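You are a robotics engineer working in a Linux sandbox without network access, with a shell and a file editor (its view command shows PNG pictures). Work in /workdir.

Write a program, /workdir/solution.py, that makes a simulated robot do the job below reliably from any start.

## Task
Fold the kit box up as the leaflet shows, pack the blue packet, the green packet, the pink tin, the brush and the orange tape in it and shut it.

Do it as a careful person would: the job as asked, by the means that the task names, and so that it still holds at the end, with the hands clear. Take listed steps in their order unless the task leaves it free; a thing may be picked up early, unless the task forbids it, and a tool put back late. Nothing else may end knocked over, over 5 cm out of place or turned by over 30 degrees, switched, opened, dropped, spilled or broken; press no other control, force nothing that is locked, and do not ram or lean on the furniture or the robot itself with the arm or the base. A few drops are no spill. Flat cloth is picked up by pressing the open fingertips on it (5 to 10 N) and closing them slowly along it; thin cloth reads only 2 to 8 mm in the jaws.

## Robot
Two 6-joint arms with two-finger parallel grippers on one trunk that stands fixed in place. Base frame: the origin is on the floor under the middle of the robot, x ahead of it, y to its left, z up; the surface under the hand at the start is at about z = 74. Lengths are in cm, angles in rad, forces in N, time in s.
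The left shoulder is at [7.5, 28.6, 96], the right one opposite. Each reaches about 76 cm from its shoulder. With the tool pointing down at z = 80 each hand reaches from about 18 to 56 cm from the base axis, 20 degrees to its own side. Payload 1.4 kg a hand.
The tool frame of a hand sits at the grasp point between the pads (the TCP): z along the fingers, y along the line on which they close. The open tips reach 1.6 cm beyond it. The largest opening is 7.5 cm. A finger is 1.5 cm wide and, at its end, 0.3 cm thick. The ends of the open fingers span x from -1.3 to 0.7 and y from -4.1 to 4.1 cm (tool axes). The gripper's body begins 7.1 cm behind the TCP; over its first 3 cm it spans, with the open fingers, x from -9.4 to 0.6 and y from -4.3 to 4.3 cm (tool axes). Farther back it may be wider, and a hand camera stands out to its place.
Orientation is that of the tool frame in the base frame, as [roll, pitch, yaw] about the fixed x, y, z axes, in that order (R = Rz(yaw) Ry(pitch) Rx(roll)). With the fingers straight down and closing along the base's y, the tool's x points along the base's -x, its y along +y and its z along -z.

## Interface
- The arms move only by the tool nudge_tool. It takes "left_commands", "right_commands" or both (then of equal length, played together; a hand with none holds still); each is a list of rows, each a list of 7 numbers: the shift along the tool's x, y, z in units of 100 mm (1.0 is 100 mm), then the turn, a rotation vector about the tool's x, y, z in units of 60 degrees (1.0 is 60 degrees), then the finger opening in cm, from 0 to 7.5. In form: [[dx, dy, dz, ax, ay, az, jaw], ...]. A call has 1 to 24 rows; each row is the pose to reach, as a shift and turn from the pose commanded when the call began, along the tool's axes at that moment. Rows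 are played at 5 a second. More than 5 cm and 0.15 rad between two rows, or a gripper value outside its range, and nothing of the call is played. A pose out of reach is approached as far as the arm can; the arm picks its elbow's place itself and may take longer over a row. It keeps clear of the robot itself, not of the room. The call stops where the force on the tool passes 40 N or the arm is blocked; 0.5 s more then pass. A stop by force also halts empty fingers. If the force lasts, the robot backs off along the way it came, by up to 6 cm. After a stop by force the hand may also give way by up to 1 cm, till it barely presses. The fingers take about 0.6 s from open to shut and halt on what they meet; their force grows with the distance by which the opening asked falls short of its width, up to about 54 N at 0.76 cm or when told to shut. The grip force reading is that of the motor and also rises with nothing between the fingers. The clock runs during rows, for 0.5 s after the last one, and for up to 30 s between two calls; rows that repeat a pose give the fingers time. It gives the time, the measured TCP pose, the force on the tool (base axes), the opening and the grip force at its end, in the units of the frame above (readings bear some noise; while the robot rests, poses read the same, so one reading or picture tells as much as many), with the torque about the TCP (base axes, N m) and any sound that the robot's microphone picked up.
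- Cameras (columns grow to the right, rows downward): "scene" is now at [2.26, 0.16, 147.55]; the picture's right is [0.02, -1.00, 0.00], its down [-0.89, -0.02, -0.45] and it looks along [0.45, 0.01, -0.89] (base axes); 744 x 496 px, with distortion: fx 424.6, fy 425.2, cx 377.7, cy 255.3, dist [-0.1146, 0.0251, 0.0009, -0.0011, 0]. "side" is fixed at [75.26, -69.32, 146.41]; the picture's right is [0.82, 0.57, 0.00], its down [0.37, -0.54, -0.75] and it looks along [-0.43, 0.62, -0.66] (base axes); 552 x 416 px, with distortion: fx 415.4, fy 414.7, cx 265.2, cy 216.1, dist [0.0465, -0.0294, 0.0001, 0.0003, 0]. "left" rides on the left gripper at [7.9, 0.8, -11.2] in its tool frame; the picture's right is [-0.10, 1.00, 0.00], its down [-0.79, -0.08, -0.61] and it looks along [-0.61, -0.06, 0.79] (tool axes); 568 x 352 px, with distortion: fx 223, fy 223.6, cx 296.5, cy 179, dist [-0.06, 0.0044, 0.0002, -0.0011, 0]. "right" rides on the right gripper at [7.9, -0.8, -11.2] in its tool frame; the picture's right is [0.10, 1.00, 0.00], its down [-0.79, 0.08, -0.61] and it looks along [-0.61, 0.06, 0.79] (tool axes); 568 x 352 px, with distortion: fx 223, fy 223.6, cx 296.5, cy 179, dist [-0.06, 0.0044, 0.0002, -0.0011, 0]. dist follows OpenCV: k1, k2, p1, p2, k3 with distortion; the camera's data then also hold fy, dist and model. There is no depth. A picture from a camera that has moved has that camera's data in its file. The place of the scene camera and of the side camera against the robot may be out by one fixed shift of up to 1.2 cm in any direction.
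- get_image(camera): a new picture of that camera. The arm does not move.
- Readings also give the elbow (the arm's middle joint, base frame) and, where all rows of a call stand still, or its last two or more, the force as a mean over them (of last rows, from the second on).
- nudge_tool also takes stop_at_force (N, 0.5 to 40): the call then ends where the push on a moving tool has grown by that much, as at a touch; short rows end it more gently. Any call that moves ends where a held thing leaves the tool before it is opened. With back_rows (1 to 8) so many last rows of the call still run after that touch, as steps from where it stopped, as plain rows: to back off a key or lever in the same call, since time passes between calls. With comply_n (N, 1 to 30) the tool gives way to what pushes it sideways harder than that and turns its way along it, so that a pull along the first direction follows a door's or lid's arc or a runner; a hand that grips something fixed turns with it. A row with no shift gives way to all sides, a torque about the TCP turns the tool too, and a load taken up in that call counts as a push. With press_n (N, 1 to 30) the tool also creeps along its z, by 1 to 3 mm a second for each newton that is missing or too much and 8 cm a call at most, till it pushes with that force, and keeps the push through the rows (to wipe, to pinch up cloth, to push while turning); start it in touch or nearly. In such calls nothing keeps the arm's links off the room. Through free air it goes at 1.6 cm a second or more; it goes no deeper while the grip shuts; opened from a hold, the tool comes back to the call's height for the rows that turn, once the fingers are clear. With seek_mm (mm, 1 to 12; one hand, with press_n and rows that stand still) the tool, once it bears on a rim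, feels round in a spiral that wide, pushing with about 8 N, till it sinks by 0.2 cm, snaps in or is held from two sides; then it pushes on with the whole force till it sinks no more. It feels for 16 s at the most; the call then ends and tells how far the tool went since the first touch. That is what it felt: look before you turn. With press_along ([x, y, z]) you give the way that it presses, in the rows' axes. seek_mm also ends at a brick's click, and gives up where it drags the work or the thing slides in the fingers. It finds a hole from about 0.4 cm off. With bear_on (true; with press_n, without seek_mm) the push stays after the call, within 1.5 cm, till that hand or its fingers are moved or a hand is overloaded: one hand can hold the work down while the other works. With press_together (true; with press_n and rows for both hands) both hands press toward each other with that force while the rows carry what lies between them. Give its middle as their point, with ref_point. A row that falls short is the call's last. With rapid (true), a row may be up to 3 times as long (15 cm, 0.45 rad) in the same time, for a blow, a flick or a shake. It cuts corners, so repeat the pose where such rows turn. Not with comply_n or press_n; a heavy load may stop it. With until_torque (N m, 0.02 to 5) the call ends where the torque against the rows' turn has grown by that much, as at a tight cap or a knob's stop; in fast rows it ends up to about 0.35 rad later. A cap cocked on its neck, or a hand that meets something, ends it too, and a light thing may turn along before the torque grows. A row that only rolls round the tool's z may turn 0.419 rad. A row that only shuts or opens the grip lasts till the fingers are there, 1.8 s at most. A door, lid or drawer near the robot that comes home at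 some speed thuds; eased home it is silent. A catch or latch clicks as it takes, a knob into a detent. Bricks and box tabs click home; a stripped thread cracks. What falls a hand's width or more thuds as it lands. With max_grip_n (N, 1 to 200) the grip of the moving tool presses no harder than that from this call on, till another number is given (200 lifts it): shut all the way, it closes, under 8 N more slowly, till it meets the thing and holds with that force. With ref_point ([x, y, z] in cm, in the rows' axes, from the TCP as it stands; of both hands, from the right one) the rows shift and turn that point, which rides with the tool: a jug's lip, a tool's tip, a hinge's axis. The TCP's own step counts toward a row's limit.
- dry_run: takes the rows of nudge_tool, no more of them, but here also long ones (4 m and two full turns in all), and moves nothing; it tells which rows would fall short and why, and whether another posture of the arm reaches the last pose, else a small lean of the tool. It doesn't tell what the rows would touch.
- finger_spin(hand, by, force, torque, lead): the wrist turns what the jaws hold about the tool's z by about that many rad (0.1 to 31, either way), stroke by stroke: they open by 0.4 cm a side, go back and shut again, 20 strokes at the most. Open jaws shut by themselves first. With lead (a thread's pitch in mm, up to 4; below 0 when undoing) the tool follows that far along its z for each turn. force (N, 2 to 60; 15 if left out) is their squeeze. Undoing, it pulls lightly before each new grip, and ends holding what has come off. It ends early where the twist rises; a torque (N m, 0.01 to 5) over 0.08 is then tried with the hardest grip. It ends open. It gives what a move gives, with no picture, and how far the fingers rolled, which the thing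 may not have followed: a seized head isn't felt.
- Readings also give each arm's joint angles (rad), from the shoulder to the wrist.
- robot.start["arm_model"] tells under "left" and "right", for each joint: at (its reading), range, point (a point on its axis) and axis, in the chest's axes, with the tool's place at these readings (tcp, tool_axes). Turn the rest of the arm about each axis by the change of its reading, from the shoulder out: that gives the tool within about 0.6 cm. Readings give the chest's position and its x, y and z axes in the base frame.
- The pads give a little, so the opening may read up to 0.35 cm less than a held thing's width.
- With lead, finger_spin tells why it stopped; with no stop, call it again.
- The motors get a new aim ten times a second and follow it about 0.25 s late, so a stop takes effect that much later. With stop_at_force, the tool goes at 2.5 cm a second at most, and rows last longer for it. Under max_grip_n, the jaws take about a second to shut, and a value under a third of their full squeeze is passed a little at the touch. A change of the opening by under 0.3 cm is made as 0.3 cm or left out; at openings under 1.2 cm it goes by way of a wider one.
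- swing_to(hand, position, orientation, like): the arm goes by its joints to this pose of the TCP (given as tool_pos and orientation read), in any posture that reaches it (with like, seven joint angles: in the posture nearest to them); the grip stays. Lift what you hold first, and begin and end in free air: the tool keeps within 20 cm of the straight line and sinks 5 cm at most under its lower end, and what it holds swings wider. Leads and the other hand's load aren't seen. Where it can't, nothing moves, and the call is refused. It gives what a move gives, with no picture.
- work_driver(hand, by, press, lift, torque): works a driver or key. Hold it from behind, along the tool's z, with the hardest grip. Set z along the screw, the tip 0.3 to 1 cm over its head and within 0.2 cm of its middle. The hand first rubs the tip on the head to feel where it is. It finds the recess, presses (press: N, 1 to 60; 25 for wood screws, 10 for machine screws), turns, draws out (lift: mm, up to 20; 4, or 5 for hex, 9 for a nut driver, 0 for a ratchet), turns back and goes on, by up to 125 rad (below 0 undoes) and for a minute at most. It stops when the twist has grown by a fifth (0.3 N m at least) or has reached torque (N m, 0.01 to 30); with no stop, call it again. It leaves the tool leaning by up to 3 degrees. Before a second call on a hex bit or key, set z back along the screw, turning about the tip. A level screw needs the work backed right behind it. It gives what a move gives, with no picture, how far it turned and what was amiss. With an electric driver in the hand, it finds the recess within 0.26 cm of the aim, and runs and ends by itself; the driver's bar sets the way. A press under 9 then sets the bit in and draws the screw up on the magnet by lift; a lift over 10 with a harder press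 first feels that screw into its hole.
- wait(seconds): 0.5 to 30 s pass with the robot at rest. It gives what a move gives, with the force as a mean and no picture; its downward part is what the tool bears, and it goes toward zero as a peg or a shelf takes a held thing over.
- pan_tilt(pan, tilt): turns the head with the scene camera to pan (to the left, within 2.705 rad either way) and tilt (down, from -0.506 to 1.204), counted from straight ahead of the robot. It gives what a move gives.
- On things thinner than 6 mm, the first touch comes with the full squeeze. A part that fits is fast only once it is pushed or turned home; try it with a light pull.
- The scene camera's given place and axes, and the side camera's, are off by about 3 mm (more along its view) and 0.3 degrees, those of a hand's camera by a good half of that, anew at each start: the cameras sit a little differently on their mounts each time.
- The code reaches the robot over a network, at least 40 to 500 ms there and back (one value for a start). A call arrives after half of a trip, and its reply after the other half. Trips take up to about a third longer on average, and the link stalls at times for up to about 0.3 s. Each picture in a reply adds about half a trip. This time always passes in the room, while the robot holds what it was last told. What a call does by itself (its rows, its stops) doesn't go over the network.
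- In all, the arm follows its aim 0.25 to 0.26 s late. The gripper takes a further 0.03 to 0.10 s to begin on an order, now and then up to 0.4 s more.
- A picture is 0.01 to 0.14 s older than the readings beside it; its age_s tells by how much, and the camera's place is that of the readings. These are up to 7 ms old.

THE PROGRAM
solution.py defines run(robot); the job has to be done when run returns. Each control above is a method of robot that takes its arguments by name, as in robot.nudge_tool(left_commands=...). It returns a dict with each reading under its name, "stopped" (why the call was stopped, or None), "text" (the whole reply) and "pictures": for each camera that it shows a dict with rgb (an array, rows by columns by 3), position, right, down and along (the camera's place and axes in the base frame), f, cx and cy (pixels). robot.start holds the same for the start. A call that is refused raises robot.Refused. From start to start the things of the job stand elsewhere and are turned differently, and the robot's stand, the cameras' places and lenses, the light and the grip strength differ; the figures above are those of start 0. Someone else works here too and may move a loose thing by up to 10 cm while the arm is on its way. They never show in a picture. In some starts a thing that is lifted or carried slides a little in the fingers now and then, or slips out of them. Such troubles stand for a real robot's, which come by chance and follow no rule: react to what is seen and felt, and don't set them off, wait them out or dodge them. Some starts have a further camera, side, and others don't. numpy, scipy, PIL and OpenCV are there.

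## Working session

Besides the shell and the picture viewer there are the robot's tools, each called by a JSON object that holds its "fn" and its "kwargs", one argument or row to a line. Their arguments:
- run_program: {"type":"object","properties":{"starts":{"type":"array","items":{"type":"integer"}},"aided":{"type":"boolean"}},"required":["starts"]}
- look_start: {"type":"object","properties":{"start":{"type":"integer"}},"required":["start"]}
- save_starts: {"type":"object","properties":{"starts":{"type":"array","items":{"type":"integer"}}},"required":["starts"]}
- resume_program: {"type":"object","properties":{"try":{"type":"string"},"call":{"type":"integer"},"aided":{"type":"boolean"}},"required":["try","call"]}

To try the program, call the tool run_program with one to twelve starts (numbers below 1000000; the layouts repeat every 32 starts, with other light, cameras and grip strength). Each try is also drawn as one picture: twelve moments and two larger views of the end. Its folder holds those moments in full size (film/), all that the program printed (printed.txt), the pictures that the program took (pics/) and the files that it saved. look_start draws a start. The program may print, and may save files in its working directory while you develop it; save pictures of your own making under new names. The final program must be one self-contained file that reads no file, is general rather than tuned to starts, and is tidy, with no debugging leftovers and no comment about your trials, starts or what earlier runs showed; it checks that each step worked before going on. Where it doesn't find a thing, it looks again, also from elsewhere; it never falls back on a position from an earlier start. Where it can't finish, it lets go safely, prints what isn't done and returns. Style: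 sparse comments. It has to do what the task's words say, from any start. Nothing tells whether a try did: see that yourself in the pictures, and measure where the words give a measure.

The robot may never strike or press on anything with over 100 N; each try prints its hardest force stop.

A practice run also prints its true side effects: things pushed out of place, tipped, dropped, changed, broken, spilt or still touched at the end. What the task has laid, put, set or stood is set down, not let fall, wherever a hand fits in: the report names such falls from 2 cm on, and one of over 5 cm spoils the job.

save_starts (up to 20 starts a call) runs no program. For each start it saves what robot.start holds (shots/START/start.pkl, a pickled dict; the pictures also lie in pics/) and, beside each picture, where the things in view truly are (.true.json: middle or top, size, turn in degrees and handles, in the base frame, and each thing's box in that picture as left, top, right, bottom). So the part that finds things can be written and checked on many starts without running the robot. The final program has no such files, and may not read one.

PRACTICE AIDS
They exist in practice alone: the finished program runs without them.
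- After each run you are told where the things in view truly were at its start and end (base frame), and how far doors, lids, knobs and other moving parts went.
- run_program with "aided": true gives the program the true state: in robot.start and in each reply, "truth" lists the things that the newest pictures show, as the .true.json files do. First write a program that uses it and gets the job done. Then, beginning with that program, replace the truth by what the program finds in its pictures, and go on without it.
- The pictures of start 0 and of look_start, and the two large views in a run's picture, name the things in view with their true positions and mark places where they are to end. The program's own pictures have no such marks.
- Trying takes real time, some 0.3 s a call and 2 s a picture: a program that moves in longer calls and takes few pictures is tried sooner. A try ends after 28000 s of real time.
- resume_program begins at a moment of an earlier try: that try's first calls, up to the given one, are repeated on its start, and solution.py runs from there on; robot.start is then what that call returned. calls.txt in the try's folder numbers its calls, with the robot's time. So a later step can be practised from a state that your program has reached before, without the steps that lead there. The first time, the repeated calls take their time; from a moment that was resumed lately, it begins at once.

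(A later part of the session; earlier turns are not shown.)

{"fn": "run_program", "kwargs": {
  "starts": [12,4,11,10,30,21,16,25],
  "aided": true
}}

```text
start 12: the program ran to its end; ended at 366 s after 219 calls; force stops 1, the hardest at 40 N; side effects: none; picture: runs/067_start12/film.png
truly, at the start (base frame, cm): kit box middle [40.5, -7.0, 74.1], turned 1.0 degrees; blue packet middle [65.3, -30.3, 74.9], turned -83.0 degrees; kit box inside top [40.5, -6.9, 74.3], turned 1.0 degrees; green packet middle [30.5, -34.2, 74.9], turned -124.0 degrees; pink tin middle [51.6, -34.0, 74.8], turned 94.0 degrees; brush middle [43.1, 39.7, 74.9], turned -75.0 degrees; orange tape middle [44.0, 49.0, 74.9], turned 101.0 degrees; kit box lid flap middle [39.8, 26.7, 74.1], turned to 0.0 degrees (shut 90.0, open 0.0); clamp bar middle [55.0, -74.0, 74.5], turned 0.0 degrees; kit box left lid wing middle [28.3, 16.0, 74.1], turned to 0.0 degrees (shut 90.0, open 0.0); kit box inner wall middle [40.8, -24.5, 74.1], turned to -0.0 degrees (shut 90.0, open 0.0); kit box lid middle [40.0, 15.9, 74.1], turned to 0.0 degrees (shut 90.0, open 0.0); kit box wall top middle [40.7, -21.6, 74.1], turned to -0.0 degrees (shut 90.0, open 0.0); kit box left front ear middle [28.0, -19.0, 74.1], turned to -0.0 degrees (shut 90.0, open 0.0); kit box front wall middle [40.7, -18.7, 74.1], turned to -0.0 degrees (shut 90.0, open 0.0); kit box right lid wing middle [51.7, 16.5, 74.1], turned to 0.0 degrees (shut 90.0, open 0.0)
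truly, at the end (base frame, cm): kit box middle [39.4, -8.1, 74.2], turned -10.0 degrees; blue packet middle [65.3, -30.3, 74.9], turned -83.0 degrees; kit box inside top [39.4, -7.9, 74.3], turned -10.0 degrees; green packet middle [30.5, -34.2, 74.9], turned -124.0 degrees; pink tin middle [51.6, -34.0, 74.8], turned 94.0 degrees; brush middle [43.1, 39.7, 74.9], turned -75.0 degrees; orange tape middle [44.0, 49.0, 74.9], turned 101.0 degrees; kit box left lid wing middle [32.2, 16.8, 75.4], turned to 38.5 degrees (shut 90.0, open 0.0); kit box left back ear middle [28.9, 5.6, 74.4], turned to 0.2 degrees (shut 90.0, open 0.0); kit box lid middle [43.3, 14.5, 74.1], turned to 0.0 degrees (shut 90.0, open 0.0); kit box lid flap middle [45.1, 25.1, 74.3], turned to 3.4 degrees (shut 90.0, open 0.0); kit box back wall middle [41.4, 3.5, 74.2], turned to -0.0 degrees (shut 90.0, open 0.0); kit box left side middle [26.8, -5.9, 74.4], turned to 5.2 degrees (shut 90.0, open 0.0); kit box right lid wing middle [54.9, 12.9, 74.2], turned to 0.7 degrees (shut 90.0, open 0.0); kit box right back ear middle [53.9, 1.3, 74.2], turned to 0.1 degrees (shut 90.0, open 0.0); kit box inner wall middle [36.4, -25.3, 74.2], turned to -0.1 degrees (shut 90.0, open 0.0)
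truly, parts that move: kit box lid flap turns from 90 (shut) to 0 (open) degrees: 0 at the start, 0 to 3.9 on the way, 3.4 at the end; kit box left lid wing turns from 90 (shut) to 0 (open) degrees: 0 at the start, 0 to 81.3 on the way, 38.5 at the end; kit box inner wall turns from 90 (shut) to 0 (open) degrees: -0 at the start, -0.1 to -0 on the way, -0.1 at the end; kit box lid turns from 90 (shut) to 0 (open) degrees: 0 at the start, -0.4 to 0.2 on the way, 0 at the end; kit box wall top turns from 90 (shut) to 0 (open) degrees: -0 at the start, -0.1 to -0 on the way, -0.1 at the end; kit box left front ear turns from 90 (shut) to 0 (open) degrees: -0 at the start, -0 to 0.2 on the way, 0.2 at the end; kit box front wall turns from 90 (shut) to 0 (open) degrees: -0 at the start, -0 to 0.5 on the way, 0.3 at the end; kit box right lid wing turns from 90 (shut) to 0 (open) degrees: 0 at the start, 0 to 0.7 on the way, 0.7 at the end
43 59s cal None | [41. -7.  1.] [ 0.6  0.4 -0.2]  
PINCH ('P', 1.1, (0.3, 0.9, 1.4, 1.6)) side+ r z -0.38 held 6.28 sq 0 end 4.45 sq 0 A 0 -> 0 est 2 drift 1.7
PINCH ('P', 1.1, (0.3, 0.9, 1.4, 1.6)) side+ r z -0.38 held 6.41 sq 4 end 4.66 sq 0 A 0 -> 0 est 1 drift 1.0
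PINCH ('P', 1.1, (0.3, 0.9, 1.4, 1.6)) side+ r z -0.35 held 6.37 sq 2 end 4.61 sq 0 A 0 -> 0 est 1 drift 0.7
PINCH ('F', 17) wing+ l z 0.23 held 5.65 sq 14 end 3.10 sq 0 A 0 -> 0 est -1 drift 0.2
PINCH ('F', 17) wing+ l z 0.19 held 5.65 sq 14 end 2.75 sq 0 A 0 -> 0 est -1 drift 0.1
PINCH ('F', 17) wing+ l z 0.22 held 5.60 sq 14 end 2.68 sq 0 A 0 -> 0 est -0 drift 0.0
PINCH ('F', 22) flap l z 0.18 held 4.81 sq 18 end 1.31 sq 0 A 0 -> 3 est 5 drift 0.8
PINCH ('F', 22) flap l z 0.15 held 5.33 sq 18 end 1.31 sq 0 A 3 -> 4 est 7 drift 0.0
PINCH ('F', 22) flap l z 0.15 held 4.61 sq 18 end 0.00 sq 21 A 4 -> 3 est 5 drift 0.3
PINCH ('P', 1.3, (0.1, 0.6, 1.0, 1.2)) side- r z -0.16 held 6.32 sq 12 end 5.08 sq 0 A 0 -> 2 est 5 drift 0.6
PINCH ('P', 1.3, (0.1, 0.6, 1.0, 1.2)) side- r z -0.15 held 6.34 sq 12 end 5.08 sq 0 A 2 -> 4 est 6 drift 0.7
    187 stopped in row 6 (right hand): the force on the tool passed its limit at 40 N (the readings are from after the stop); the commanded pose is now the measured one
the right arm stopped in row 6 (right hand): the force on the tool passed its limit at 40 N (the readings are from after the stop); the commanded pose is now the measured one
PINCH ('F', 26) wing- l z -0.06 held 4.10 sq 23 end 1.19 sq 0 A 0 -> 13 est 12 drift 0.2
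PINCH ('F', 26) wing- l z -0.02 held 3.98 sq 24 end 2.83 sq 22 A 13 -> 38 est 39 drift 0.4

start 4: the program ran to its end; ended at 410 s after 242 calls; force stops 0; side effects: none; picture: runs/067_start4/film.png
truly, at the start (base frame, cm): kit box middle [47.6, -4.0, 74.1], turned 2.0 degrees; blue packet middle [66.5, -30.0, 74.9], turned -73.0 degrees; kit box inside top [47.6, -3.8, 74.3], turned 2.0 degrees; green packet middle [56.8, -35.4, 74.9], turned 11.0 degrees; pink tin middle [48.4, -46.1, 74.8], turned 81.0 degrees; brush middle [48.3, 37.9, 74.9], turned 5.0 degrees; orange tape middle [63.0, 34.1, 74.9], turned -2.0 degrees; kit box lid flap middle [46.7, 29.7, 74.1], turned to 0.0 degrees (shut 90.0, open 0.0); kit box left lid wing middle [35.3, 18.9, 74.1], turned to 0.0 degrees (shut 90.0, open 0.0); kit box lid middle [47.0, 18.9, 74.1], turned to 0.0 degrees (shut 90.0, open 0.0); kit box left front ear middle [35.3, -16.1, 74.1], turned to -0.0 degrees (shut 90.0, open 0.0); kit box inner wall middle [48.1, -21.5, 74.1], turned to -0.0 degrees (shut 90.0, open 0.0); kit box right lid wing middle [58.7, 19.6, 74.1], turned to 0.0 degrees (shut 90.0, open 0.0); kit box wall top middle [48.0, -18.6, 74.1], turned to -0.0 degrees (shut 90.0, open 0.0)
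truly, at the end (base frame, cm): kit box middle [49.9, -3.2, 74.2], turned 1.0 degrees; blue packet middle [66.5, -30.0, 74.9], turned -73.0 degrees; kit box inside top [49.9, -3.0, 74.3], turned 1.0 degrees; green packet middle [56.8, -35.4, 74.9], turned 11.0 degrees; pink tin middle [48.4, -46.1, 74.8], turned 81.0 degrees; brush middle [48.3, 37.9, 74.9], turned 5.0 degrees; orange tape middle [63.0, 34.1, 74.9], turned -2.0 degrees; kit box left lid wing middle [38.2, 20.0, 75.0], turned to 25.7 degrees (shut 90.0, open 0.0); kit box lid middle [49.7, 19.7, 74.1], turned to 0.0 degrees (shut 90.0, open 0.0); kit box lid flap middle [49.6, 30.4, 74.8], turned to 16.9 degrees (shut 90.0, open 0.0); kit box left back ear middle [38.5, 8.4, 76.4], turned to 0.2 degrees (shut 90.0, open 0.0); kit box back wall middle [49.8, 8.5, 74.2], turned to -0.0 degrees (shut 90.0, open 0.0); kit box right lid wing middle [61.4, 20.2, 74.3], turned to 5.4 degrees (shut 90.0, open 0.0); kit box left side middle [38.6, -3.3, 76.4], turned to 62.3 degrees (shut 90.0, open 0.0); kit box right back ear middle [62.5, 8.6, 74.4], turned to -0.0 degrees (shut 90.0, open 0.0); kit box right side middle [62.6, -3.1, 74.4], turned to 5.4 degrees (shut 90.0, open 0.0)
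truly, parts that move: kit box lid flap turns from 90 (shut) to 0 (open) degrees: 0 at the start, 0 to 42.5 on the way, 16.9 at the end; kit box left lid wing turns from 90 (shut) to 0 (open) degrees: 0 at the start, 0 to 54.6 on the way, 25.7 at the end; kit box lid turns from 90 (shut) to 0 (open) degrees: 0 at the start, -0.1 to 0.2 on the way, 0 at the end; kit box left front ear turns from 90 (shut) to 0 (open) degrees: -0 at the start, -0 to 0.2 on the way, 0.1 at the end; kit box inner wall turns from 90 (shut) to 0 (open) degrees: -0 at the start, -0 to -0 on the way, -0 at the end; kit box right lid wing turns from 90 (shut) to 0 (open) degrees: 0 at the start, -0.2 to 5.5 on the way, 5.4 at the end; kit box wall top turns from 90 (shut) to 0 (open) degrees: -0 at the start, -0 to -0 on the way, 0 at the end; kit box front wall turns from 90 (shut) to 0 (open) degrees: -0 at the start, -0 to 0.5 on the way, 0.3 at the end
42 57s cal None | [48. -4.  1.] [ 0.6 -0.2 -1.1]  
50 75s slide l m4.9 [48.2 -4.2  0. ] [40.2 -7.2  0. ] | [44. -6.  2.] [ 0.7 -0.1 -0.4]  
58 92s slide r m5.3 [43.8 -6.3  0. ] [ 41.8 -12.3   0. ] | [ 43. -10.   2.] [ 0.5 -0.1 -0.3]  
PINCH ('F', 17) side+ r z -0.35 held 5.44 sq 14 end 2.99 sq 0 A 0 -> 4 est 6 drift 0.9
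PINCH ('F', 17) side+ r z -0.28 held 5.85 sq 14 end 0.00 sq 0 A 4 -> 6 est 13 drift 0.7
PINCH ('F', 17) side+ r z -0.32 held 5.71 sq 14 end 2.86 sq 0 A 6 -> 5 est 9 drift 1.2
PINCH ('F', 22) wing+ l z 0.62 held 5.00 sq 19 end 1.85 sq 0 A 0 -> 4 est 3 drift 0.2
PINCH ('F', 22) wing+ l z 0.54 held 5.24 sq 18 end 1.85 sq 0 A 4 -> 5 est 5 drift 0.1
PINCH ('F', 22) wing+ l z 0.54 held 5.25 sq 20 end 0.00 sq 0 A 5 -> 5 est 5 drift 0.2
PINCH ('P', 1.3, (0.1, 0.6, 1.0, 1.2)) flap l z 0.40 held 5.63 sq 7 end 4.13 sq 0 A 0 -> 0 est 1 drift 0.7
PINCH ('P', 1.3, (0.1, 0.6, 1.0, 1.2)) flap l z 0.39 held 5.81 sq 20 end 4.49 sq 2 A 0 -> 17 est 13 drift 0.5
162 277s slide l m3.0 [ 39.5 -11.5  -0. ] [49.5 -5.5 -0. ] | [46. -7. -3.] [ 0.7 -0.2 -0.8]  fla 16~17 s+ 6/5 w+ 5/5
169 285s slide l m2.8 [46.5 -7.4 -0. ] [50.5 -4.4 -0. ] | [49. -5. -3.] [ 0.7 -0.2 -0.3]  
PINCH ('F', 26) side- r z -0.12 held 4.74 sq 24 end 0.00 sq 22 A 0 -> 11 est 9 drift 0.4
    190 stopped in row 3 (right hand): the held thing left the tool; the commanded pose is now the measured one
the right arm stopped in row 3 (right hand): the held thing left the tool; the commanded pose is now the measured one
205 353s slide r m6.6 [50.2 -5.4 -0.1] [50.2 -2.4  0.1] | [51. -3.  2.] [ 0.6 -0.2 -1. ]  s- 64/63
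PINCH ('P', 1.1, (0.3, 0.9, 1.4, 1.6)) wing- l z 0.18 held 5.80 sq 7 end 4.11 sq 0 A 0 -> 4 est 6 drift 0.1
PINCH ('P', 1.1, (0.3, 0.9, 1.4, 1.6)) wing- l z 0.24 held 5.75 sq 4 end 4.00 sq 5 A 4 -> 15 est 16 drift 0.2
PINCH ('P', 1.1, (0.3, 0.9, 1.4, 1.6)) wing- l z 0.29 held 5.54 sq 4 end 3.89 sq 4 A 15 -> 26 est 28 drift 0.1

start 11: the program ran to its end; ended at 289 s after 199 calls; force stops 0; side effects: none; picture: runs/067_start11/film.png
truly, at the start (base frame, cm): kit box middle [49.5, -1.9, 74.1], turned 13.0 degrees; blue packet middle [43.0, -38.9, 74.9], turned -87.0 degrees; kit box inside top [49.4, -1.8, 74.3], turned 13.0 degrees; green packet middle [61.7, -36.9, 74.9], turned 159.0 degrees; pink tin middle [64.7, -28.5, 74.8], turned -102.0 degrees; brush middle [54.5, 52.0, 74.9], turned 142.0 degrees; orange tape middle [69.8, 36.7, 74.9], turned -47.0 degrees; kit box lid flap middle [41.7, 30.9, 74.1], turned to 0.0 degrees (shut 90.0, open 0.0); kit box left lid wing middle [32.7, 18.0, 74.1], turned to 0.0 degrees (shut 90.0, open 0.0); kit box lid middle [44.2, 20.4, 74.1], turned to 0.0 degrees (shut 90.0, open 0.0); kit box right lid wing middle [55.5, 23.4, 74.1], turned to 0.0 degrees (shut 90.0, open 0.0); kit box left front ear middle [39.8, -16.3, 74.1], turned to -0.0 degrees (shut 90.0, open 0.0)
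truly, at the end (base frame, cm): kit box middle [49.1, -5.4, 74.2], turned 18.0 degrees; blue packet middle [43.0, -38.9, 74.9], turned -87.0 degrees; kit box inside top [49.0, -5.3, 74.3], turned 18.0 degrees; green packet middle [61.7, -36.9, 74.9], turned 159.0 degrees; pink tin middle [64.7, -28.5, 74.8], turned -102.0 degrees; brush middle [54.5, 52.0, 74.9], turned 142.0 degrees; orange tape middle [69.8, 36.7, 74.9], turned -47.0 degrees; kit box left lid wing middle [31.0, 13.2, 74.7], turned to 16.9 degrees (shut 90.0, open 0.0); kit box left back ear middle [33.7, 1.9, 75.2], turned to 0.1 degrees (shut 90.0, open 0.0); kit box lid middle [42.2, 16.4, 74.1], turned to 0.0 degrees (shut 90.0, open 0.0); kit box back wall middle [45.5, 5.7, 74.2], turned to -0.0 degrees (shut 90.0, open 0.0); kit box lid flap middle [38.9, 26.7, 74.3], turned to 4.8 degrees (shut 90.0, open 0.0); kit box left side middle [37.2, -9.2, 75.2], turned to 23.7 degrees (shut 90.0, open 0.0); kit box right lid wing middle [53.0, 20.2, 75.0], turned to 25.5 degrees (shut 90.0, open 0.0); kit box right back ear middle [57.7, 9.5, 74.4], turned to 0.2 degrees (shut 90.0, open 0.0); kit box right side middle [61.2, -1.6, 74.3], turned to 4.4 degrees (shut 90.0, open 0.0)
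truly, parts that move: kit box lid flap turns from 90 (shut) to 0 (open) degrees: 0 at the start, 0 to 4.8 on the way, 4.8 at the end; kit box left lid wing turns from 90 (shut) to 0 (open) degrees: 0 at the start, 0 to 16.9 on the way, 16.9 at the end; kit box lid turns from 90 (shut) to 0 (open) degrees: 0 at the start, -0.3 to 0.1 on the way, 0 at the end; kit box right lid wing turns from 90 (shut) to 0 (open) degrees: 0 at the start, 0 to 58.2 on the way, 25.5 at the end; kit box left front ear turns from 90 (shut) to 0 (open) degrees: -0 at the start, -0 to 0.4 on the way, 0.2 at the end; kit box left back ear turns from 90 (shut) to 0 (open) degrees: 0 at the start, 0 to 0.3 on the way, 0.1 at the end; kit box back wall turns from 90 (shut) to 0 (open) degrees: -0 at the start, -0.1 to 0.3 on the way, -0 at the end; kit box right back ear turns from 90 (shut) to 0 (open) degrees: 0 at the start, 0 to 0.6 on the way, 0.2 at the end
43 53s cal None | [49. -2. 13.]   
51 70s slide l m5.2 [49.4 -1.8  0.2] [41.4 -1.8  0.2] | [44. -1. 14.]   
PINCH ('P', 1.3, (0.1, 0.6, 1.0, 1.2)) side+ l z -0.07 held 6.34 sq 9 end 4.90 sq 0 A 0 -> 0 est 2 drift 0.6
PINCH ('P', 1.3, (0.1, 0.6, 1.0, 1.2)) side+ l z -0.19 held 6.25 sq 5 end 4.96 sq 0 A 0 -> 3 est 5 drift 1.0
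PINCH ('P', 1.3, (0.1, 0.6, 1.0, 1.2)) side+ l z -0.08 held 6.28 sq 8 end 4.99 sq 0 A 3 -> 4 est 6 drift 1.2
PINCH ('F', 26) wing+ l z -0.06 held 4.10 sq 22 end 1.90 sq 0 A 0 -> 8 est 10 drift 1.1
PINCH ('F', 26) wing+ l z 0.23 held 3.88 sq 22 end 2.98 sq 18 A 8 -> 26 est 25 drift 1.1
PINCH ('P', 1.1, (0.3, 0.9, 1.4, 1.6)) flap l z -0.03 held 5.87 sq 8 end 4.10 sq 0 A 0 -> 1 est 3 drift 0.5
PINCH ('P', 1.1, (0.3, 0.9, 1.4, 1.6)) flap l z -0.01 held 5.94 sq 16 end 4.30 sq 0 A 1 -> 4 est 6 drift 0.7
PINCH ('P', 1.1, (0.3, 0.9, 1.4, 1.6)) flap l z -0.04 held 5.92 sq 14 end 4.25 sq 0 A 4 -> 5 est 7 drift 0.6
PINCH ('F', 17) side- r z 0.03 held 6.71 sq 13 end 4.91 sq 0 A 0 -> 14 est 14 drift 0.1
PINCH ('F', 17) side- r z 0.08 held 6.60 sq 14 end 4.82 sq 0 A 14 -> 24 est 25 drift 1.0
180 260s slide l m5.3 [41.1 -4.6  0.3] [49.1 -4.6  0.3] | [46. -5. 18.]   fla 8~5 s+ 7/4 w+ 30/26 s- 23/24
187 268s slide l m4.0 [46.5 -4.8  0.3] [50.5 -4.8  0.3] | [50. -5. 18.]   
PINCH ('F', 22) wing- l z 0.03 held 5.78 sq 18 end 3.07 sq 0 A 0 -> 17 est 17 drift 0.6

start 10: the program ran to its end; ended at 354 s after 208 calls; force stops 0; side effects: none; picture: runs/067_start10/film.png
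truly, at the start (base frame, cm): kit box middle [33.9, -0.1, 74.1], turned -9.0 degrees; blue packet middle [60.6, -29.5, 74.9], turned -49.0 degrees; kit box inside top [33.9, 0.0, 74.3], turned -9.0 degrees; green packet middle [36.3, -29.5, 74.9], turned 38.0 degrees; pink tin middle [28.3, -23.9, 74.8], turned 86.0 degrees; brush middle [24.5, 41.5, 74.9], turned -112.0 degrees; orange tape middle [44.3, 43.9, 74.9], turned 87.0 degrees; kit box back wall middle [35.7, 11.4, 74.1], turned to -0.0 degrees (shut 90.0, open 0.0); kit box left back ear middle [23.1, 13.3, 74.1], turned to 0.0 degrees (shut 90.0, open 0.0); kit box lid middle [37.4, 22.5, 74.1], turned to 0.0 degrees (shut 90.0, open 0.0); kit box left lid wing middle [25.9, 24.6, 74.1], turned to 0.0 degrees (shut 90.0, open 0.0); kit box left side middle [21.3, 1.8, 74.1], turned to 0.0 degrees (shut 90.0, open 0.0); kit box right back ear middle [48.2, 9.4, 74.1], turned to 0.0 degrees (shut 90.0, open 0.0); kit box left front ear middle [19.6, -9.8, 74.1], turned to -0.0 degrees (shut 90.0, open 0.0); kit box front wall middle [32.1, -11.7, 74.1], turned to -0.0 degrees (shut 90.0, open 0.0); kit box wall top middle [31.7, -14.6, 74.1], turned to -0.0 degrees (shut 90.0, open 0.0)
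truly, at the end (base frame, cm): kit box middle [33.6, 1.6, 74.2], turned -14.0 degrees; blue packet middle [60.6, -29.5, 74.9], turned -49.0 degrees; kit box inside top [33.6, 1.8, 74.3], turned -14.0 degrees; green packet middle [36.3, -29.5, 74.9], turned 38.0 degrees; pink tin middle [28.3, -23.9, 74.8], turned 86.0 degrees; brush middle [24.5, 41.5, 74.9], turned -112.0 degrees; orange tape middle [44.3, 43.9, 74.9], turned 87.0 degrees; kit box left lid wing middle [27.8, 27.0, 74.3], turned to 3.6 degrees (shut 90.0, open 0.0); kit box lid middle [39.1, 23.9, 74.1], turned to 0.0 degrees (shut 90.0, open 0.0); kit box left back ear middle [24.1, 16.0, 74.2], turned to 0.3 degrees (shut 90.0, open 0.0); kit box lid flap middle [41.7, 34.3, 74.6], turned to 10.9 degrees (shut 90.0, open 0.0); kit box back wall middle [36.4, 13.0, 74.2], turned to -0.0 degrees (shut 90.0, open 0.0); kit box right lid wing middle [50.5, 21.4, 74.6], turned to 14.0 degrees (shut 90.0, open 0.0); kit box left side middle [21.3, 4.7, 74.2], turned to 0.2 degrees (shut 90.0, open 0.0); kit box right back ear middle [48.7, 9.9, 74.2], turned to 0.2 degrees (shut 90.0, open 0.0); kit box right side middle [45.9, -1.4, 74.2], turned to 0.2 degrees (shut 90.0, open 0.0)
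truly, parts that move: kit box back wall turns from 90 (shut) to 0 (open) degrees: -0 at the start, -0.2 to 0.2 on the way, -0 at the end; kit box left back ear turns from 90 (shut) to 0 (open) degrees: 0 at the start, 0 to 0.3 on the way, 0.3 at the end; kit box lid turns from 90 (shut) to 0 (open) degrees: 0 at the start, 0 to 0.1 on the way, 0 at the end; kit box left lid wing turns from 90 (shut) to 0 (open) degrees: 0 at the start, 0 to 5.1 on the way, 3.6 at the end; kit box left side turns from 90 (shut) to 0 (open) degrees: 0 at the start, 0 to 0.2 on the way, 0.2 at the end; kit box right back ear turns from 90 (shut) to 0 (open) degrees: 0 at the start, 0 to 0.3 on the way, 0.2 at the end; kit box left front ear turns from 90 (shut) to 0 (open) degrees: -0 at the start, -0 to -0 on the way, -0 at the end; kit box front wall turns from 90 (shut) to 0 (open) degrees: -0 at the start, -0 to 0.4 on the way, 0.1 at the end
43 60s cal None | [34.  0. -9.]   
PINCH ('P', 1.1, (0.3, 0.9, 1.4, 1.6)) side+ r z -0.68 held 6.36 sq 2 end 4.73 sq 0 A 0 -> 0 est 1 drift 0.9
PINCH ('P', 1.1, (0.3, 0.9, 1.4, 1.6)) side+ r z -0.71 held 6.43 sq 4 end 4.66 sq 0 A 0 -> 0 est 9 drift 1.5
PINCH ('P', 1.1, (0.3, 0.9, 1.4, 1.6)) side+ r z -0.65 held 6.43 sq 3 end 4.73 sq 0 A 0 -> 0 est 2 drift 0.8
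PINCH ('F', 17) wing+ l z -0.15 held 5.44 sq 12 end 3.50 sq 0 A 0 -> 10 est 12 drift 0.3
PINCH ('F', 17) wing+ l z -0.15 held 4.83 sq 13 end 3.88 sq 12 A 10 -> 14 est 16 drift 1.8
PINCH ('F', 17) wing+ l z -0.16 held 5.30 sq 10 end 0.00 sq 32 A 14 -> 14 est 17 drift 1.1
PINCH ('F', 22) flap l z -0.10 held 5.47 sq 18 end 3.06 sq 0 A 0 -> 9 est 9 drift 0.1
PINCH ('F', 22) flap l z -0.10 held 5.51 sq 17 end 1.60 sq 0 A 9 -> 8 est 8 drift 0.7
PINCH ('F', 22) flap l z -0.12 held 5.41 sq 18 end 2.48 sq 0 A 8 -> 11 est 10 drift 0.5
160 268s slide l m6.2 [27.6 -0.  -0.2] [35.6  6.  -0.2] | [ 32.   4. -12.]   fla 10~11 w+ 14/14
167 277s slide l m6.2 [32.3  3.9 -0.2] [34.3  0.9 -0.2] | [ 34.   2. -13.]   
no posture for the stroke
PINCH ('F', 26) wing- l z -0.11 held 5.44 sq 21 end 2.31 sq 0 A 0 -> 3 est 2 drift 0.0
PINCH ('F', 26) wing- l z -0.11 held 4.83 sq 21 end 1.29 sq 0 A 3 -> 4 est 3 drift 0.1
PINCH ('F', 26) wing- l z -0.13 held 4.90 sq 23 end 0.00 sq 0 A 4 -> 4 est 3 drift 0.3

start 30: the program ran to its end; ended at 295 s after 182 calls; force stops 1, the hardest at 40 N; side effects: none; picture: runs/067_start30/film.png
truly, at the start (base frame, cm): kit box middle [46.6, 8.4, 74.1], turned -176.0 degrees; blue packet middle [37.9, -36.4, 74.9], turned 12.0 degrees; kit box inside top [46.7, 8.2, 74.3], turned -176.0 degrees; green packet middle [51.3, -35.0, 74.9], turned 3.0 degrees; pink tin middle [61.1, -31.7, 74.8], turned 164.0 degrees; brush middle [50.4, 57.9, 74.9], turned 32.0 degrees; orange tape middle [36.7, 47.9, 74.9], turned 126.0 degrees; clamp bar middle [60.0, -64.0, 74.5], turned 0.0 degrees; kit box lid flap middle [48.7, -25.3, 74.1], turned to 0.0 degrees (shut 90.0, open 0.0); kit box inner wall middle [45.6, 25.8, 74.1], turned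 to -0.0 degrees (shut 90.0, open 0.0); purple swatch middle [51.0, -81.0, 74.4], turned -90.0 degrees; kit box wall top middle [45.7, 22.9, 74.1], turned to -0.0 degrees (shut 90.0, open 0.0); kit box right front ear middle [33.2, 19.3, 74.1], turned to -0.0 degrees (shut 90.0, open 0.0); kit box right lid wing middle [36.4, -15.6, 74.1], turned to 0.0 degrees (shut 90.0, open 0.0); kit box front wall middle [45.9, 20.1, 74.1], turned to -0.0 degrees (shut 90.0, open 0.0); kit box lid middle [48.1, -14.5, 74.1], turned to 0.0 degrees (shut 90.0, open 0.0)
truly, at the end (base frame, cm): kit box middle [36.8, 6.4, 74.2], turned -176.0 degrees; blue packet middle [37.9, -36.4, 74.9], turned 12.0 degrees; kit box inside top [36.9, 6.2, 74.3], turned -176.0 degrees; green packet middle [51.3, -35.0, 74.9], turned 3.0 degrees; pink tin middle [61.1, -31.7, 74.8], turned 164.0 degrees; brush middle [50.4, 57.9, 74.9], turned 32.0 degrees; orange tape middle [36.7, 47.9, 74.9], turned 126.0 degrees; kit box left lid wing middle [50.2, -15.9, 74.7], turned to 16.5 degrees (shut 90.0, open 0.0); kit box left back ear middle [50.4, -4.3, 74.2], turned to 0.2 degrees (shut 90.0, open 0.0); kit box lid middle [38.6, -16.5, 74.1], turned to 0.0 degrees (shut 90.0, open 0.0); kit box lid flap middle [39.3, -27.0, 75.0], turned to 25.1 degrees (shut 90.0, open 0.0); kit box back wall middle [37.7, -5.3, 74.2], turned to -0.0 degrees (shut 90.0, open 0.0); kit box left side middle [49.5, 7.3, 74.2], turned to 0.2 degrees (shut 90.0, open 0.0); kit box right lid wing middle [27.1, -17.7, 74.9], turned to 22.6 degrees (shut 90.0, open 0.0); kit box right back ear middle [25.0, -6.2, 74.2], turned to 0.1 degrees (shut 90.0, open 0.0); kit box inner wall middle [35.5, 23.8, 74.2], turned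 to -0.0 degrees (shut 90.0, open 0.0)
truly, parts that move: kit box lid flap turns from 90 (shut) to 0 (open) degrees: 0 at the start, 0 to 55.7 on the way, 25.1 at the end; kit box inner wall turns from 90 (shut) to 0 (open) degrees: -0 at the start, -0 to -0 on the way, -0 at the end; kit box wall top turns from 90 (shut) to 0 (open) degrees: -0 at the start, -0 to -0 on the way, -0 at the end; kit box right front ear turns from 90 (shut) to 0 (open) degrees: -0 at the start, -0 to 0.9 on the way, 0.4 at the end; kit box right lid wing turns from 90 (shut) to 0 (open) degrees: 0 at the start, 0 to 49.7 on the way, 22.6 at the end; kit box front wall turns from 90 (shut) to 0 (open) degrees: -0 at the start, -0 to 0.5 on the way, 0 at the end; kit box lid turns from 90 (shut) to 0 (open) degrees: 0 at the start, 0 to 0.1 on the way, 0 at the end; kit box right side turns from 90 (shut) to 0 (open) degrees: 0 at the start, 0 to 1.5 on the way, 0.6 at the end
42 53s cal None | [ 47.   8. 184.] [ 0.3 -0.1 -0.1]  
    50 stopped in row 2 (left hand): the force on the tool passed its limit at 40 N (the readings are from after the stop); the commanded pose is now the measured one
the left arm stopped in row 2 (left hand): the force on the tool passed its limit at 40 N (the readings are from after the stop); the commanded pose is now the measured one
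PINCH ('F', 17) wing+ r z 0.14 held 5.37 sq 15 end 3.83 sq 0 A 0 -> 12 est 12 drift 0.2
PINCH ('F', 17) wing+ r z 0.22 held 4.94 sq 10 end 3.87 sq 15 A 12 -> 23 est 23 drift 0.2
PINCH ('F', 22) flap r z 0.32 held 5.37 sq 18 end 3.37 sq 0 A 0 -> 12 est 13 drift 0.1
PINCH ('F', 22) flap r z 0.29 held 5.07 sq 17 end 3.80 sq 17 A 12 -> 25 est 28 drift 0.6
113 181s slide l m4.4 [47.4  9.   3.2] [41.4  9.   3.2] | [ 44.   9. 183.]   fla 25~25 w+ 23/23
PINCH ('P', 1.3, (0.1, 0.6, 1.0, 1.2)) side- l z -0.44 held 6.14 sq 2 end 4.76 sq 0 A 0 -> 0 est 2 drift 0.9
PINCH ('P', 1.3, (0.1, 0.6, 1.0, 1.2)) side- l z -0.41 held 6.21 sq 4 end 4.84 sq 0 A 0 -> 0 est 2 drift 1.0
PINCH ('P', 1.3, (0.1, 0.6, 1.0, 1.2)) side- l z -0.42 held 6.17 sq 3 end 4.78 sq 0 A 0 -> 0 est 2 drift 1.0
157 247s slide l m5.9 [41.   8.8  3.3] [37.   5.8  3.3] | [ 38.   7. 188.]   
PINCH ('F', 26) wing- r z 0.41 held 5.43 sq 23 end 1.21 sq 0 A 0 -> 2 est 2 drift 0.4
PINCH ('F', 26) wing- r z 0.38 held 4.71 sq 17 end 3.45 sq 23 A 2 -> 16 est 13 drift 1.0

start 21: the program ran to its end; ended at 321 s after 198 calls; force stops 1, the hardest at 40 N; side effects: none; picture: runs/067_start21/film.png
truly, at the start (base frame, cm): kit box middle [39.3, 18.6, 74.1], turned 6.0 degrees; blue packet middle [32.4, -18.5, 74.9], turned 136.0 degrees; kit box inside top [39.2, 18.8, 74.3], turned 6.0 degrees; green packet middle [59.5, -16.2, 74.9], turned -135.0 degrees; pink tin middle [64.9, -0.4, 74.8], turned 26.0 degrees; brush middle [25.1, 59.6, 74.9], turned -101.0 degrees; orange tape middle [35.6, 64.0, 74.9], turned -97.0 degrees; kit box left lid wing middle [25.2, 40.5, 74.1], turned to 0.0 degrees (shut 90.0, open 0.0); kit box lid flap middle [35.7, 52.1, 74.1], turned to 0.0 degrees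 (shut 90.0, open 0.0); kit box lid middle [36.9, 41.4, 74.1], turned to 0.0 degrees (shut 90.0, open 0.0); clamp bar middle [50.0, -54.0, 74.5], turned 0.0 degrees; kit box left back ear middle [25.4, 28.9, 74.1], turned to 0.0 degrees (shut 90.0, open 0.0); kit box back wall middle [38.0, 30.3, 74.1], turned to -0.0 degrees (shut 90.0, open 0.0); kit box right lid wing middle [48.5, 43.0, 74.1], turned to 0.0 degrees (shut 90.0, open 0.0); purple swatch middle [41.0, -71.0, 74.4], turned -90.0 degrees; kit box left side middle [26.6, 17.3, 74.1], turned to 0.0 degrees (shut 90.0, open 0.0)
truly, at the end (base frame, cm): kit box middle [40.9, 12.1, 74.1], turned 8.0 degrees; blue packet middle [32.4, -18.5, 74.9], turned 136.0 degrees; kit box inside top [40.8, 12.3, 74.3], turned 8.0 degrees; green packet middle [59.5, -16.2, 74.9], turned -135.0 degrees; pink tin middle [64.9, -0.4, 74.8], turned 26.0 degrees; brush middle [25.1, 59.6, 74.9], turned -101.0 degrees; orange tape middle [35.6, 64.0, 74.9], turned -97.0 degrees; kit box left lid wing middle [25.9, 33.4, 74.2], turned to 0.4 degrees (shut 90.0, open 0.0); kit box lid flap middle [36.0, 45.2, 75.1], turned to 27.4 degrees (shut 90.0, open 0.0); kit box lid middle [37.5, 34.8, 74.1], turned to -0.0 degrees (shut 90.0, open 0.0); kit box left back ear middle [26.6, 21.8, 74.5], turned to 0.4 degrees (shut 90.0, open 0.0); kit box back wall middle [39.1, 23.7, 74.1], turned to 0.0 degrees (shut 90.0, open 0.0); kit box right lid wing middle [49.0, 36.8, 74.3], turned to 5.4 degrees (shut 90.0, open 0.0); clamp bar middle [50.0, -54.0, 74.5], turned 0.0 degrees; kit box left side middle [28.3, 10.3, 74.5], turned to 7.6 degrees (shut 90.0, open 0.0); kit box right back ear middle [51.7, 25.5, 74.2], turned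 to 0.3 degrees (shut 90.0, open 0.0)
truly, parts that move: kit box left lid wing turns from 90 (shut) to 0 (open) degrees: 0 at the start, 0 to 0.4 on the way, 0.4 at the end; kit box lid flap turns from 90 (shut) to 0 (open) degrees: 0 at the start, 0 to 58.7 on the way, 27.4 at the end; kit box lid turns from 90 (shut) to 0 (open) degrees: 0 at the start, -0.4 to 0.2 on the way, -0 at the end; kit box left back ear turns from 90 (shut) to 0 (open) degrees: 0 at the start, 0 to 0.4 on the way, 0.4 at the end; kit box back wall turns from 90 (shut) to 0 (open) degrees: -0 at the start, -0.3 to 0.2 on the way, 0 at the end; kit box right lid wing turns from 90 (shut) to 0 (open) degrees: 0 at the start, 0 to 5.4 on the way, 5.4 at the end; kit box left side turns from 90 (shut) to 0 (open) degrees: 0 at the start, 0 to 7.6 on the way, 7.6 at the end; kit box right back ear turns from 90 (shut) to 0 (open) degrees: 0 at the start, 0 to 0.3 on the way, 0.3 at the end
43 60s cal None | [39. 19.  6.] [-0.8  0.1  0.1]  
PINCH ('F', 22) side+ l z -0.09 held 5.59 sq 20 end 1.52 sq 0 A 0 -> 0 est 1 drift 1.0
PINCH ('F', 22) side+ l z -0.11 held 5.62 sq 19 end 1.52 sq 0 A 0 -> 0 est 1 drift 0.7
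PINCH ('F', 22) side+ l z -0.12 held 5.88 sq 18 end 1.18 sq 0 A 0 -> 0 est 1 drift 0.5
PINCH ('P', 1.3, (0.1, 0.6, 1.0, 1.2)) wing+ l z -0.04 held 5.55 sq 8 end 4.18 sq 0 A 0 -> 2 est 3 drift 0.7
PINCH ('P', 1.3, (0.1, 0.6, 1.0, 1.2)) wing+ l z -0.04 held 5.59 sq 7 end 4.33 sq 0 A 2 -> 4 est 6 drift 0.9
PINCH ('P', 1.3, (0.1, 0.6, 1.0, 1.2)) wing+ l z -0.01 held 5.51 sq 7 end 4.22 sq 0 A 4 -> 5 est 7 drift 0.4
PINCH ('F', 26) flap l z 0.20 held 4.11 sq 26 end 2.37 sq 0 A 0 -> 10 est 9 drift 2.3
PINCH ('F', 26) flap l z 0.13 held 3.92 sq 22 end 2.85 sq 24 A 10 -> 28 est 25 drift 1.6
150 255s slide l m6.1 [34.9 13.8  0.1] [38.9 10.8  0.1] | [38. 12.  6.] [-0.9 -0.  -0.4]  fla 28~28 w+ 5/5
PINCH ('P', 1.1, (0.3, 0.9, 1.4, 1.6)) side- l z 0.18 held 6.47 sq 7 end 4.74 sq 0 A 0 -> 0 est 4 drift 0.5
PINCH ('P', 1.1, (0.3, 0.9, 1.4, 1.6)) side- l z 0.13 held 6.62 sq 16 end 4.96 sq 0 A 0 -> 2 est 5 drift 0.7
PINCH ('P', 1.1, (0.3, 0.9, 1.4, 1.6)) side- l z 0.11 held 6.62 sq 16 end 4.77 sq 0 A 2 -> 8 est 6 drift 0.8
    191 stopped in row 3 (left hand): the force on the tool passed its limit at 40 N (the readings are from after the stop); the commanded pose is now the measured one
the left arm stopped in row 3 (left hand): the force on the tool passed its limit at 40 N (the readings are from after the stop); the commanded pose is now the measured one

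start 16: the program ran to its end; ended at 406 s after 238 calls; force stops 0; side effects: none; picture: runs/067_start16/film.png
truly, at the start (base frame, cm): kit box middle [50.7, -9.8, 74.1], turned 23.0 degrees; blue packet middle [42.8, -36.9, 74.9], turned -142.0 degrees; kit box inside top [50.6, -9.6, 74.3], turned 23.0 degrees; green packet middle [78.0, -31.6, 74.9], turned 78.0 degrees; pink tin middle [52.1, -37.9, 74.8], turned 66.0 degrees; brush middle [57.2, 32.4, 74.9], turned 28.0 degrees; orange tape middle [46.0, 47.1, 74.9], turned 151.0 degrees; kit box left side middle [39.0, -14.7, 74.1], turned to 0.0 degrees (shut 90.0, open 0.0); kit box left front ear middle [43.6, -25.6, 74.1], turned to -0.0 degrees (shut 90.0, open 0.0); kit box left back ear middle [34.4, -4.0, 74.1], turned to 0.0 degrees (shut 90.0, open 0.0); kit box front wall middle [55.3, -20.6, 74.1], turned to -0.0 degrees (shut 90.0, open 0.0); kit box wall top middle [56.4, -23.2, 74.1], turned to -0.0 degrees (shut 90.0, open 0.0); kit box back wall middle [46.1, 1.0, 74.1], turned to -0.0 degrees (shut 90.0, open 0.0); kit box inner wall middle [57.5, -25.8, 74.1], turned to -0.0 degrees (shut 90.0, open 0.0); kit box lid flap middle [37.5, 21.2, 74.1], turned to 0.0 degrees (shut 90.0, open 0.0); kit box left lid wing middle [30.8, 7.1, 74.1], turned to 0.0 degrees (shut 90.0, open 0.0)
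truly, at the end (base frame, cm): kit box middle [54.2, -6.1, 74.2], turned 19.0 degrees; blue packet middle [42.8, -36.9, 74.9], turned -142.0 degrees; kit box inside top [54.1, -5.9, 74.3], turned 19.0 degrees; green packet middle [78.0, -31.6, 74.9], turned 78.0 degrees; pink tin middle [52.1, -37.9, 74.8], turned 66.0 degrees; brush middle [57.2, 32.4, 74.9], turned 28.0 degrees; orange tape middle [46.0, 47.1, 74.9], turned 151.0 degrees; kit box left lid wing middle [35.9, 12.3, 75.0], turned to 24.9 degrees (shut 90.0, open 0.0); kit box left back ear middle [38.4, 1.0, 74.3], turned to 0.2 degrees (shut 90.0, open 0.0); kit box lid middle [46.9, 15.7, 74.1], turned to 0.0 degrees (shut 90.0, open 0.0); kit box back wall middle [50.4, 5.1, 74.2], turned to -0.0 degrees (shut 90.0, open 0.0); kit box lid flap middle [43.5, 25.8, 74.8], turned to 19.3 degrees (shut 90.0, open 0.0); kit box left side middle [42.1, -10.1, 74.3], turned to 2.7 degrees (shut 90.0, open 0.0); kit box right lid wing middle [57.8, 19.7, 74.8], turned to 17.5 degrees (shut 90.0, open 0.0); kit box right back ear middle [62.4, 9.0, 75.0], turned to 0.4 degrees (shut 90.0, open 0.0); kit box left front ear middle [45.9, -21.2, 74.3], turned to 0.0 degrees (shut 90.0, open 0.0)
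truly, parts that move: kit box left side turns from 90 (shut) to 0 (open) degrees: 0 at the start, 0 to 4.1 on the way, 2.7 at the end; kit box left front ear turns from 90 (shut) to 0 (open) degrees: -0 at the start, -0 to 0.1 on the way, 0 at the end; kit box left back ear turns from 90 (shut) to 0 (open) degrees: 0 at the start, 0 to 0.2 on the way, 0.2 at the end; kit box front wall turns from 90 (shut) to 0 (open) degrees: -0 at the start, -0 to 0.5 on the way, 0.1 at the end; kit box wall top turns from 90 (shut) to 0 (open) degrees: -0 at the start, -0 to -0 on the way, -0 at the end; kit box back wall turns from 90 (shut) to 0 (open) degrees: -0 at the start, -0.2 to 0.2 on the way, -0 at the end; kit box inner wall turns from 90 (shut) to 0 (open) degrees: -0 at the start, -0 to -0 on the way, 0 at the end; kit box lid flap turns from 90 (shut) to 0 (open) degrees: 0 at the start, 0 to 44.7 on the way, 19.3 at the end
42 59s cal None | [ 51. -10.  22.] [ 0.8 -0.4 -0.6]  
49 69s slide r m5.2 [ 51.5 -10.2   0.4] [43.5 -4.2  0.4] | [47. -6. 23.] [ 0.8 -0.4 -0.2]  
PINCH ('F', 17) side+ l z 0.43 held 1.90 sq 8 end 1.90 sq 8 A 0 -> 0 est 2 drift 0.1
68 106s slide l m5.2 [47.  -6.3  0.4] [43.  -6.3  0.4] | [44. -6. 22.] [ 0.8 -0.4 -0.6]  
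PINCH ('F', 17) side+ l z 0.32 held 6.71 sq 12 end 4.94 sq 0 A 0 -> 11 est 13 drift 0.1
PINCH ('F', 17) side+ l z 0.28 held 6.31 sq 12 end 4.58 sq 12 A 11 -> 18 est 17 drift 1.8
PINCH ('F', 22) wing+ l z 0.30 held 5.96 sq 17 end 4.14 sq 0 A 0 -> 12 est 11 drift 0.2
PINCH ('F', 22) wing+ l z 0.26 held 5.74 sq 17 end 3.39 sq 0 A 12 -> 18 est 13 drift 0.7
124 211s slide r m6.3 [42.5 -8.2  0.4] [44.5 -5.2  0.4] | [45. -6. 22.] [ 0.9 -0.3 -1.1]  s+ 19/18 w+ 17/18
PINCH ('P', 1.3, (0.1, 0.6, 1.0, 1.2)) flap l z 0.11 held 5.78 sq 16 end 4.31 sq 0 A 0 -> 5 est 8 drift 0.4
PINCH ('P', 1.3, (0.1, 0.6, 1.0, 1.2)) flap l z 0.07 held 5.57 sq 7 end 4.12 sq 0 A 5 -> 9 est 13 drift 0.5
PINCH ('P', 1.3, (0.1, 0.6, 1.0, 1.2)) flap l z 0.05 held 5.52 sq 12 end 4.07 sq 2 A 9 -> 19 est 23 drift 0.6
PINCH ('F', 26) side- r z -0.09 held 6.34 sq 23 end 1.19 sq 0 A 0 -> 2 est 1 drift 0.4
PINCH ('F', 26) side- r z -0.01 held 5.24 sq 21 end 1.51 sq 0 A 2 -> 2 est 2 drift 0.2
PINCH ('F', 26) side- r z -0.11 held 6.45 sq 22 end 3.09 sq 0 A 2 -> 2 est 1 drift 0.2
206 355s slide r m1.3 [44.6 -7.5  0.4] [54.6 -7.5  0.4] | [52. -7. 20.] [ 0.8 -0.4 -0.4]  fla 19~19 s- 1/3
213 364s slide r m1.2 [52.2 -7.   0.3] [54.2 -7.   0.3] | [54. -7. 20.] [ 0.8 -0.4 -0.3]  
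PINCH ('P', 1.1, (0.3, 0.9, 1.4, 1.6)) wing- l z 0.07 held 5.68 sq 1 end 3.96 sq 6 A 0 -> 15 est 18 drift 0.4
PINCH ('P', 1.1, (0.3, 0.9, 1.4, 1.6)) wing- l z 0.03 held 5.63 sq 13 end 3.82 sq 5 A 15 -> 25 est 29 drift 0.9

start 25: the program ran to its end; ended at 288 s after 180 calls; force stops 0; side effects: none; picture: runs/067_start25/film.png
truly, at the start (base frame, cm): kit box middle [52.4, -6.8, 74.1], turned 28.0 degrees; blue packet middle [48.2, -40.0, 74.9], turned 32.0 degrees; kit box inside top [52.3, -6.7, 74.3], turned 28.0 degrees; green packet middle [59.6, -37.2, 74.9], turned -148.0 degrees; pink tin middle [75.1, -38.5, 74.8], turned 47.0 degrees; brush middle [44.3, 35.1, 74.9], turned 137.0 degrees; orange tape middle [57.6, 42.8, 74.9], turned 95.0 degrees; kit box left lid wing middle [31.2, 8.4, 74.1], turned to 0.0 degrees (shut 90.0, open 0.0); kit box lid middle [41.7, 13.5, 74.1], turned to -0.0 degrees (shut 90.0, open 0.0); kit box lid flap middle [36.7, 23.0, 74.1], turned to 0.0 degrees (shut 90.0, open 0.0); kit box left back ear middle [35.7, -2.4, 74.1], turned to 0.0 degrees (shut 90.0, open 0.0); kit box back wall middle [46.9, 3.6, 74.1], turned to -0.0 degrees (shut 90.0, open 0.0); kit box right lid wing middle [51.9, 19.2, 74.1], turned to 0.0 degrees (shut 90.0, open 0.0); kit box left side middle [41.1, -12.7, 74.1], turned to 0.0 degrees (shut 90.0, open 0.0); kit box right back ear middle [58.2, 9.4, 74.1], turned to 0.0 degrees (shut 90.0, open 0.0); kit box left front ear middle [46.6, -23.1, 74.1], turned to -0.0 degrees (shut 90.0, open 0.0)
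truly, at the end (base frame, cm): kit box middle [53.5, -11.1, 74.1], turned 30.0 degrees; blue packet middle [48.2, -40.0, 74.9], turned 32.0 degrees; kit box inside top [53.4, -10.9, 74.3], turned 30.0 degrees; green packet middle [59.6, -37.2, 74.9], turned -148.0 degrees; pink tin middle [75.1, -38.5, 74.8], turned 47.0 degrees; brush middle [44.3, 35.1, 74.9], turned 137.0 degrees; orange tape middle [57.6, 42.8, 74.9], turned 95.0 degrees; kit box lid flap middle [36.6, 17.9, 74.9], turned to 21.5 degrees (shut 90.0, open 0.0); kit box left front ear middle [48.5, -27.6, 74.9], turned to 0.2 degrees (shut 90.0, open 0.0); kit box left side middle [42.6, -17.4, 74.9], turned to 17.3 degrees (shut 90.0, open 0.0); kit box left back ear middle [36.7, -7.3, 74.9], turned to 0.1 degrees (shut 90.0, open 0.0)
truly, parts that move: kit box left lid wing turns from 90 (shut) to 0 (open) degrees: 0 at the start, 0 to 0 on the way, 0 at the end; kit box lid turns from 90 (shut) to 0 (open) degrees: -0 at the start, -0.2 to 0.1 on the way, -0 at the end; kit box lid flap turns from 90 (shut) to 0 (open) degrees: 0 at the start, 0 to 50.7 on the way, 21.5 at the end; kit box left back ear turns from 90 (shut) to 0 (open) degrees: 0 at the start, 0 to 0.2 on the way, 0.1 at the end; kit box back wall turns from 90 (shut) to 0 (open) degrees: -0 at the start, -0.1 to 0.2 on the way, 0 at the end; kit box right lid wing turns from 90 (shut) to 0 (open) degrees: 0 at the start, 0 to 3.6 on the way, 3.6 at the end; kit box left side turns from 90 (shut) to 0 (open) degrees: 0 at the start, 0 to 42 on the way, 17.3 at the end; kit box right back ear turns from 90 (shut) to 0 (open) degrees: 0 at the start, 0 to 1.5 on the way, 0.7 at the end
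42 58s cal None | [53. -7. 27.] [ 0.5 -0.4 -0.9]  
49 68s slide r m3.3 [52.9 -7.2  0.5] [44.9 -4.2  0.5] | [48. -5. 27.] [ 0.5 -0.3 -0.2]  
PINCH ('F', 22) side+ l z 0.14 held 0.00 sq 40 end 0.00 sq 40 A 0 -> -0 est 1 drift 0.2
68 103s slide l m5.2 [48.5 -5.4  0.5] [44.5 -5.4  0.5] | [46. -5. 27.] [ 0.5 -0.3 -0.4]  
PINCH ('F', 22) side+ l z 0.18 held 4.88 sq 19 end 1.49 sq 0 A 0 -> 10 est 10 drift 1.8
PINCH ('F', 22) side+ l z 0.14 held 4.81 sq 20 end 3.94 sq 13 A 10 -> 25 est 22 drift 0.7
PINCH ('P', 1.3, (0.1, 0.6, 1.0, 1.2)) wing+ l z 0.12 held 5.69 sq 10 end 4.45 sq 0 A 0 -> 0 est 5 drift 0.2
PINCH ('P', 1.3, (0.1, 0.6, 1.0, 1.2)) wing+ l z 0.11 held 5.74 sq 14 end 4.46 sq 0 A 0 -> 3 est 6 drift 0.4
PINCH ('P', 1.3, (0.1, 0.6, 1.0, 1.2)) wing+ l z 0.09 held 5.69 sq 14 end 4.43 sq 0 A 3 -> 4 est 7 drift 0.3
135 207s slide l m5.6 [43.7 -7.3  0.6] [49.7 -4.3  0.6] | [48. -5. 31.] [ 0.6 -0.4 -0.9]  s+ 32/25 w+ 6/4
PINCH ('F', 26) flap l z -0.09 held 4.10 sq 25 end 2.90 sq 21 A 0 -> 22 est 22 drift 0.5
PINCH ('P', 1.1, (0.3, 0.9, 1.4, 1.6)) side- l z 0.30 held 6.53 sq 7 end 4.81 sq 4 A 0 -> 17 est 18 drift 0.8
168 269s slide r m4.3 [48.9 -5.5  0.5] [ 54.9 -11.5   0.5] | [52. -9. 30.] [ 0.6 -0.4 -0. ]  fla 21~22 s+ 26/25 s- 16/17
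175 278s slide r m4.8 [52.5 -9.1  0.5] [ 54.5 -12.1   0.5] | [ 54. -11.  30.] [ 0.5 -0.3 -0.2]  
no posture for the stroke
```

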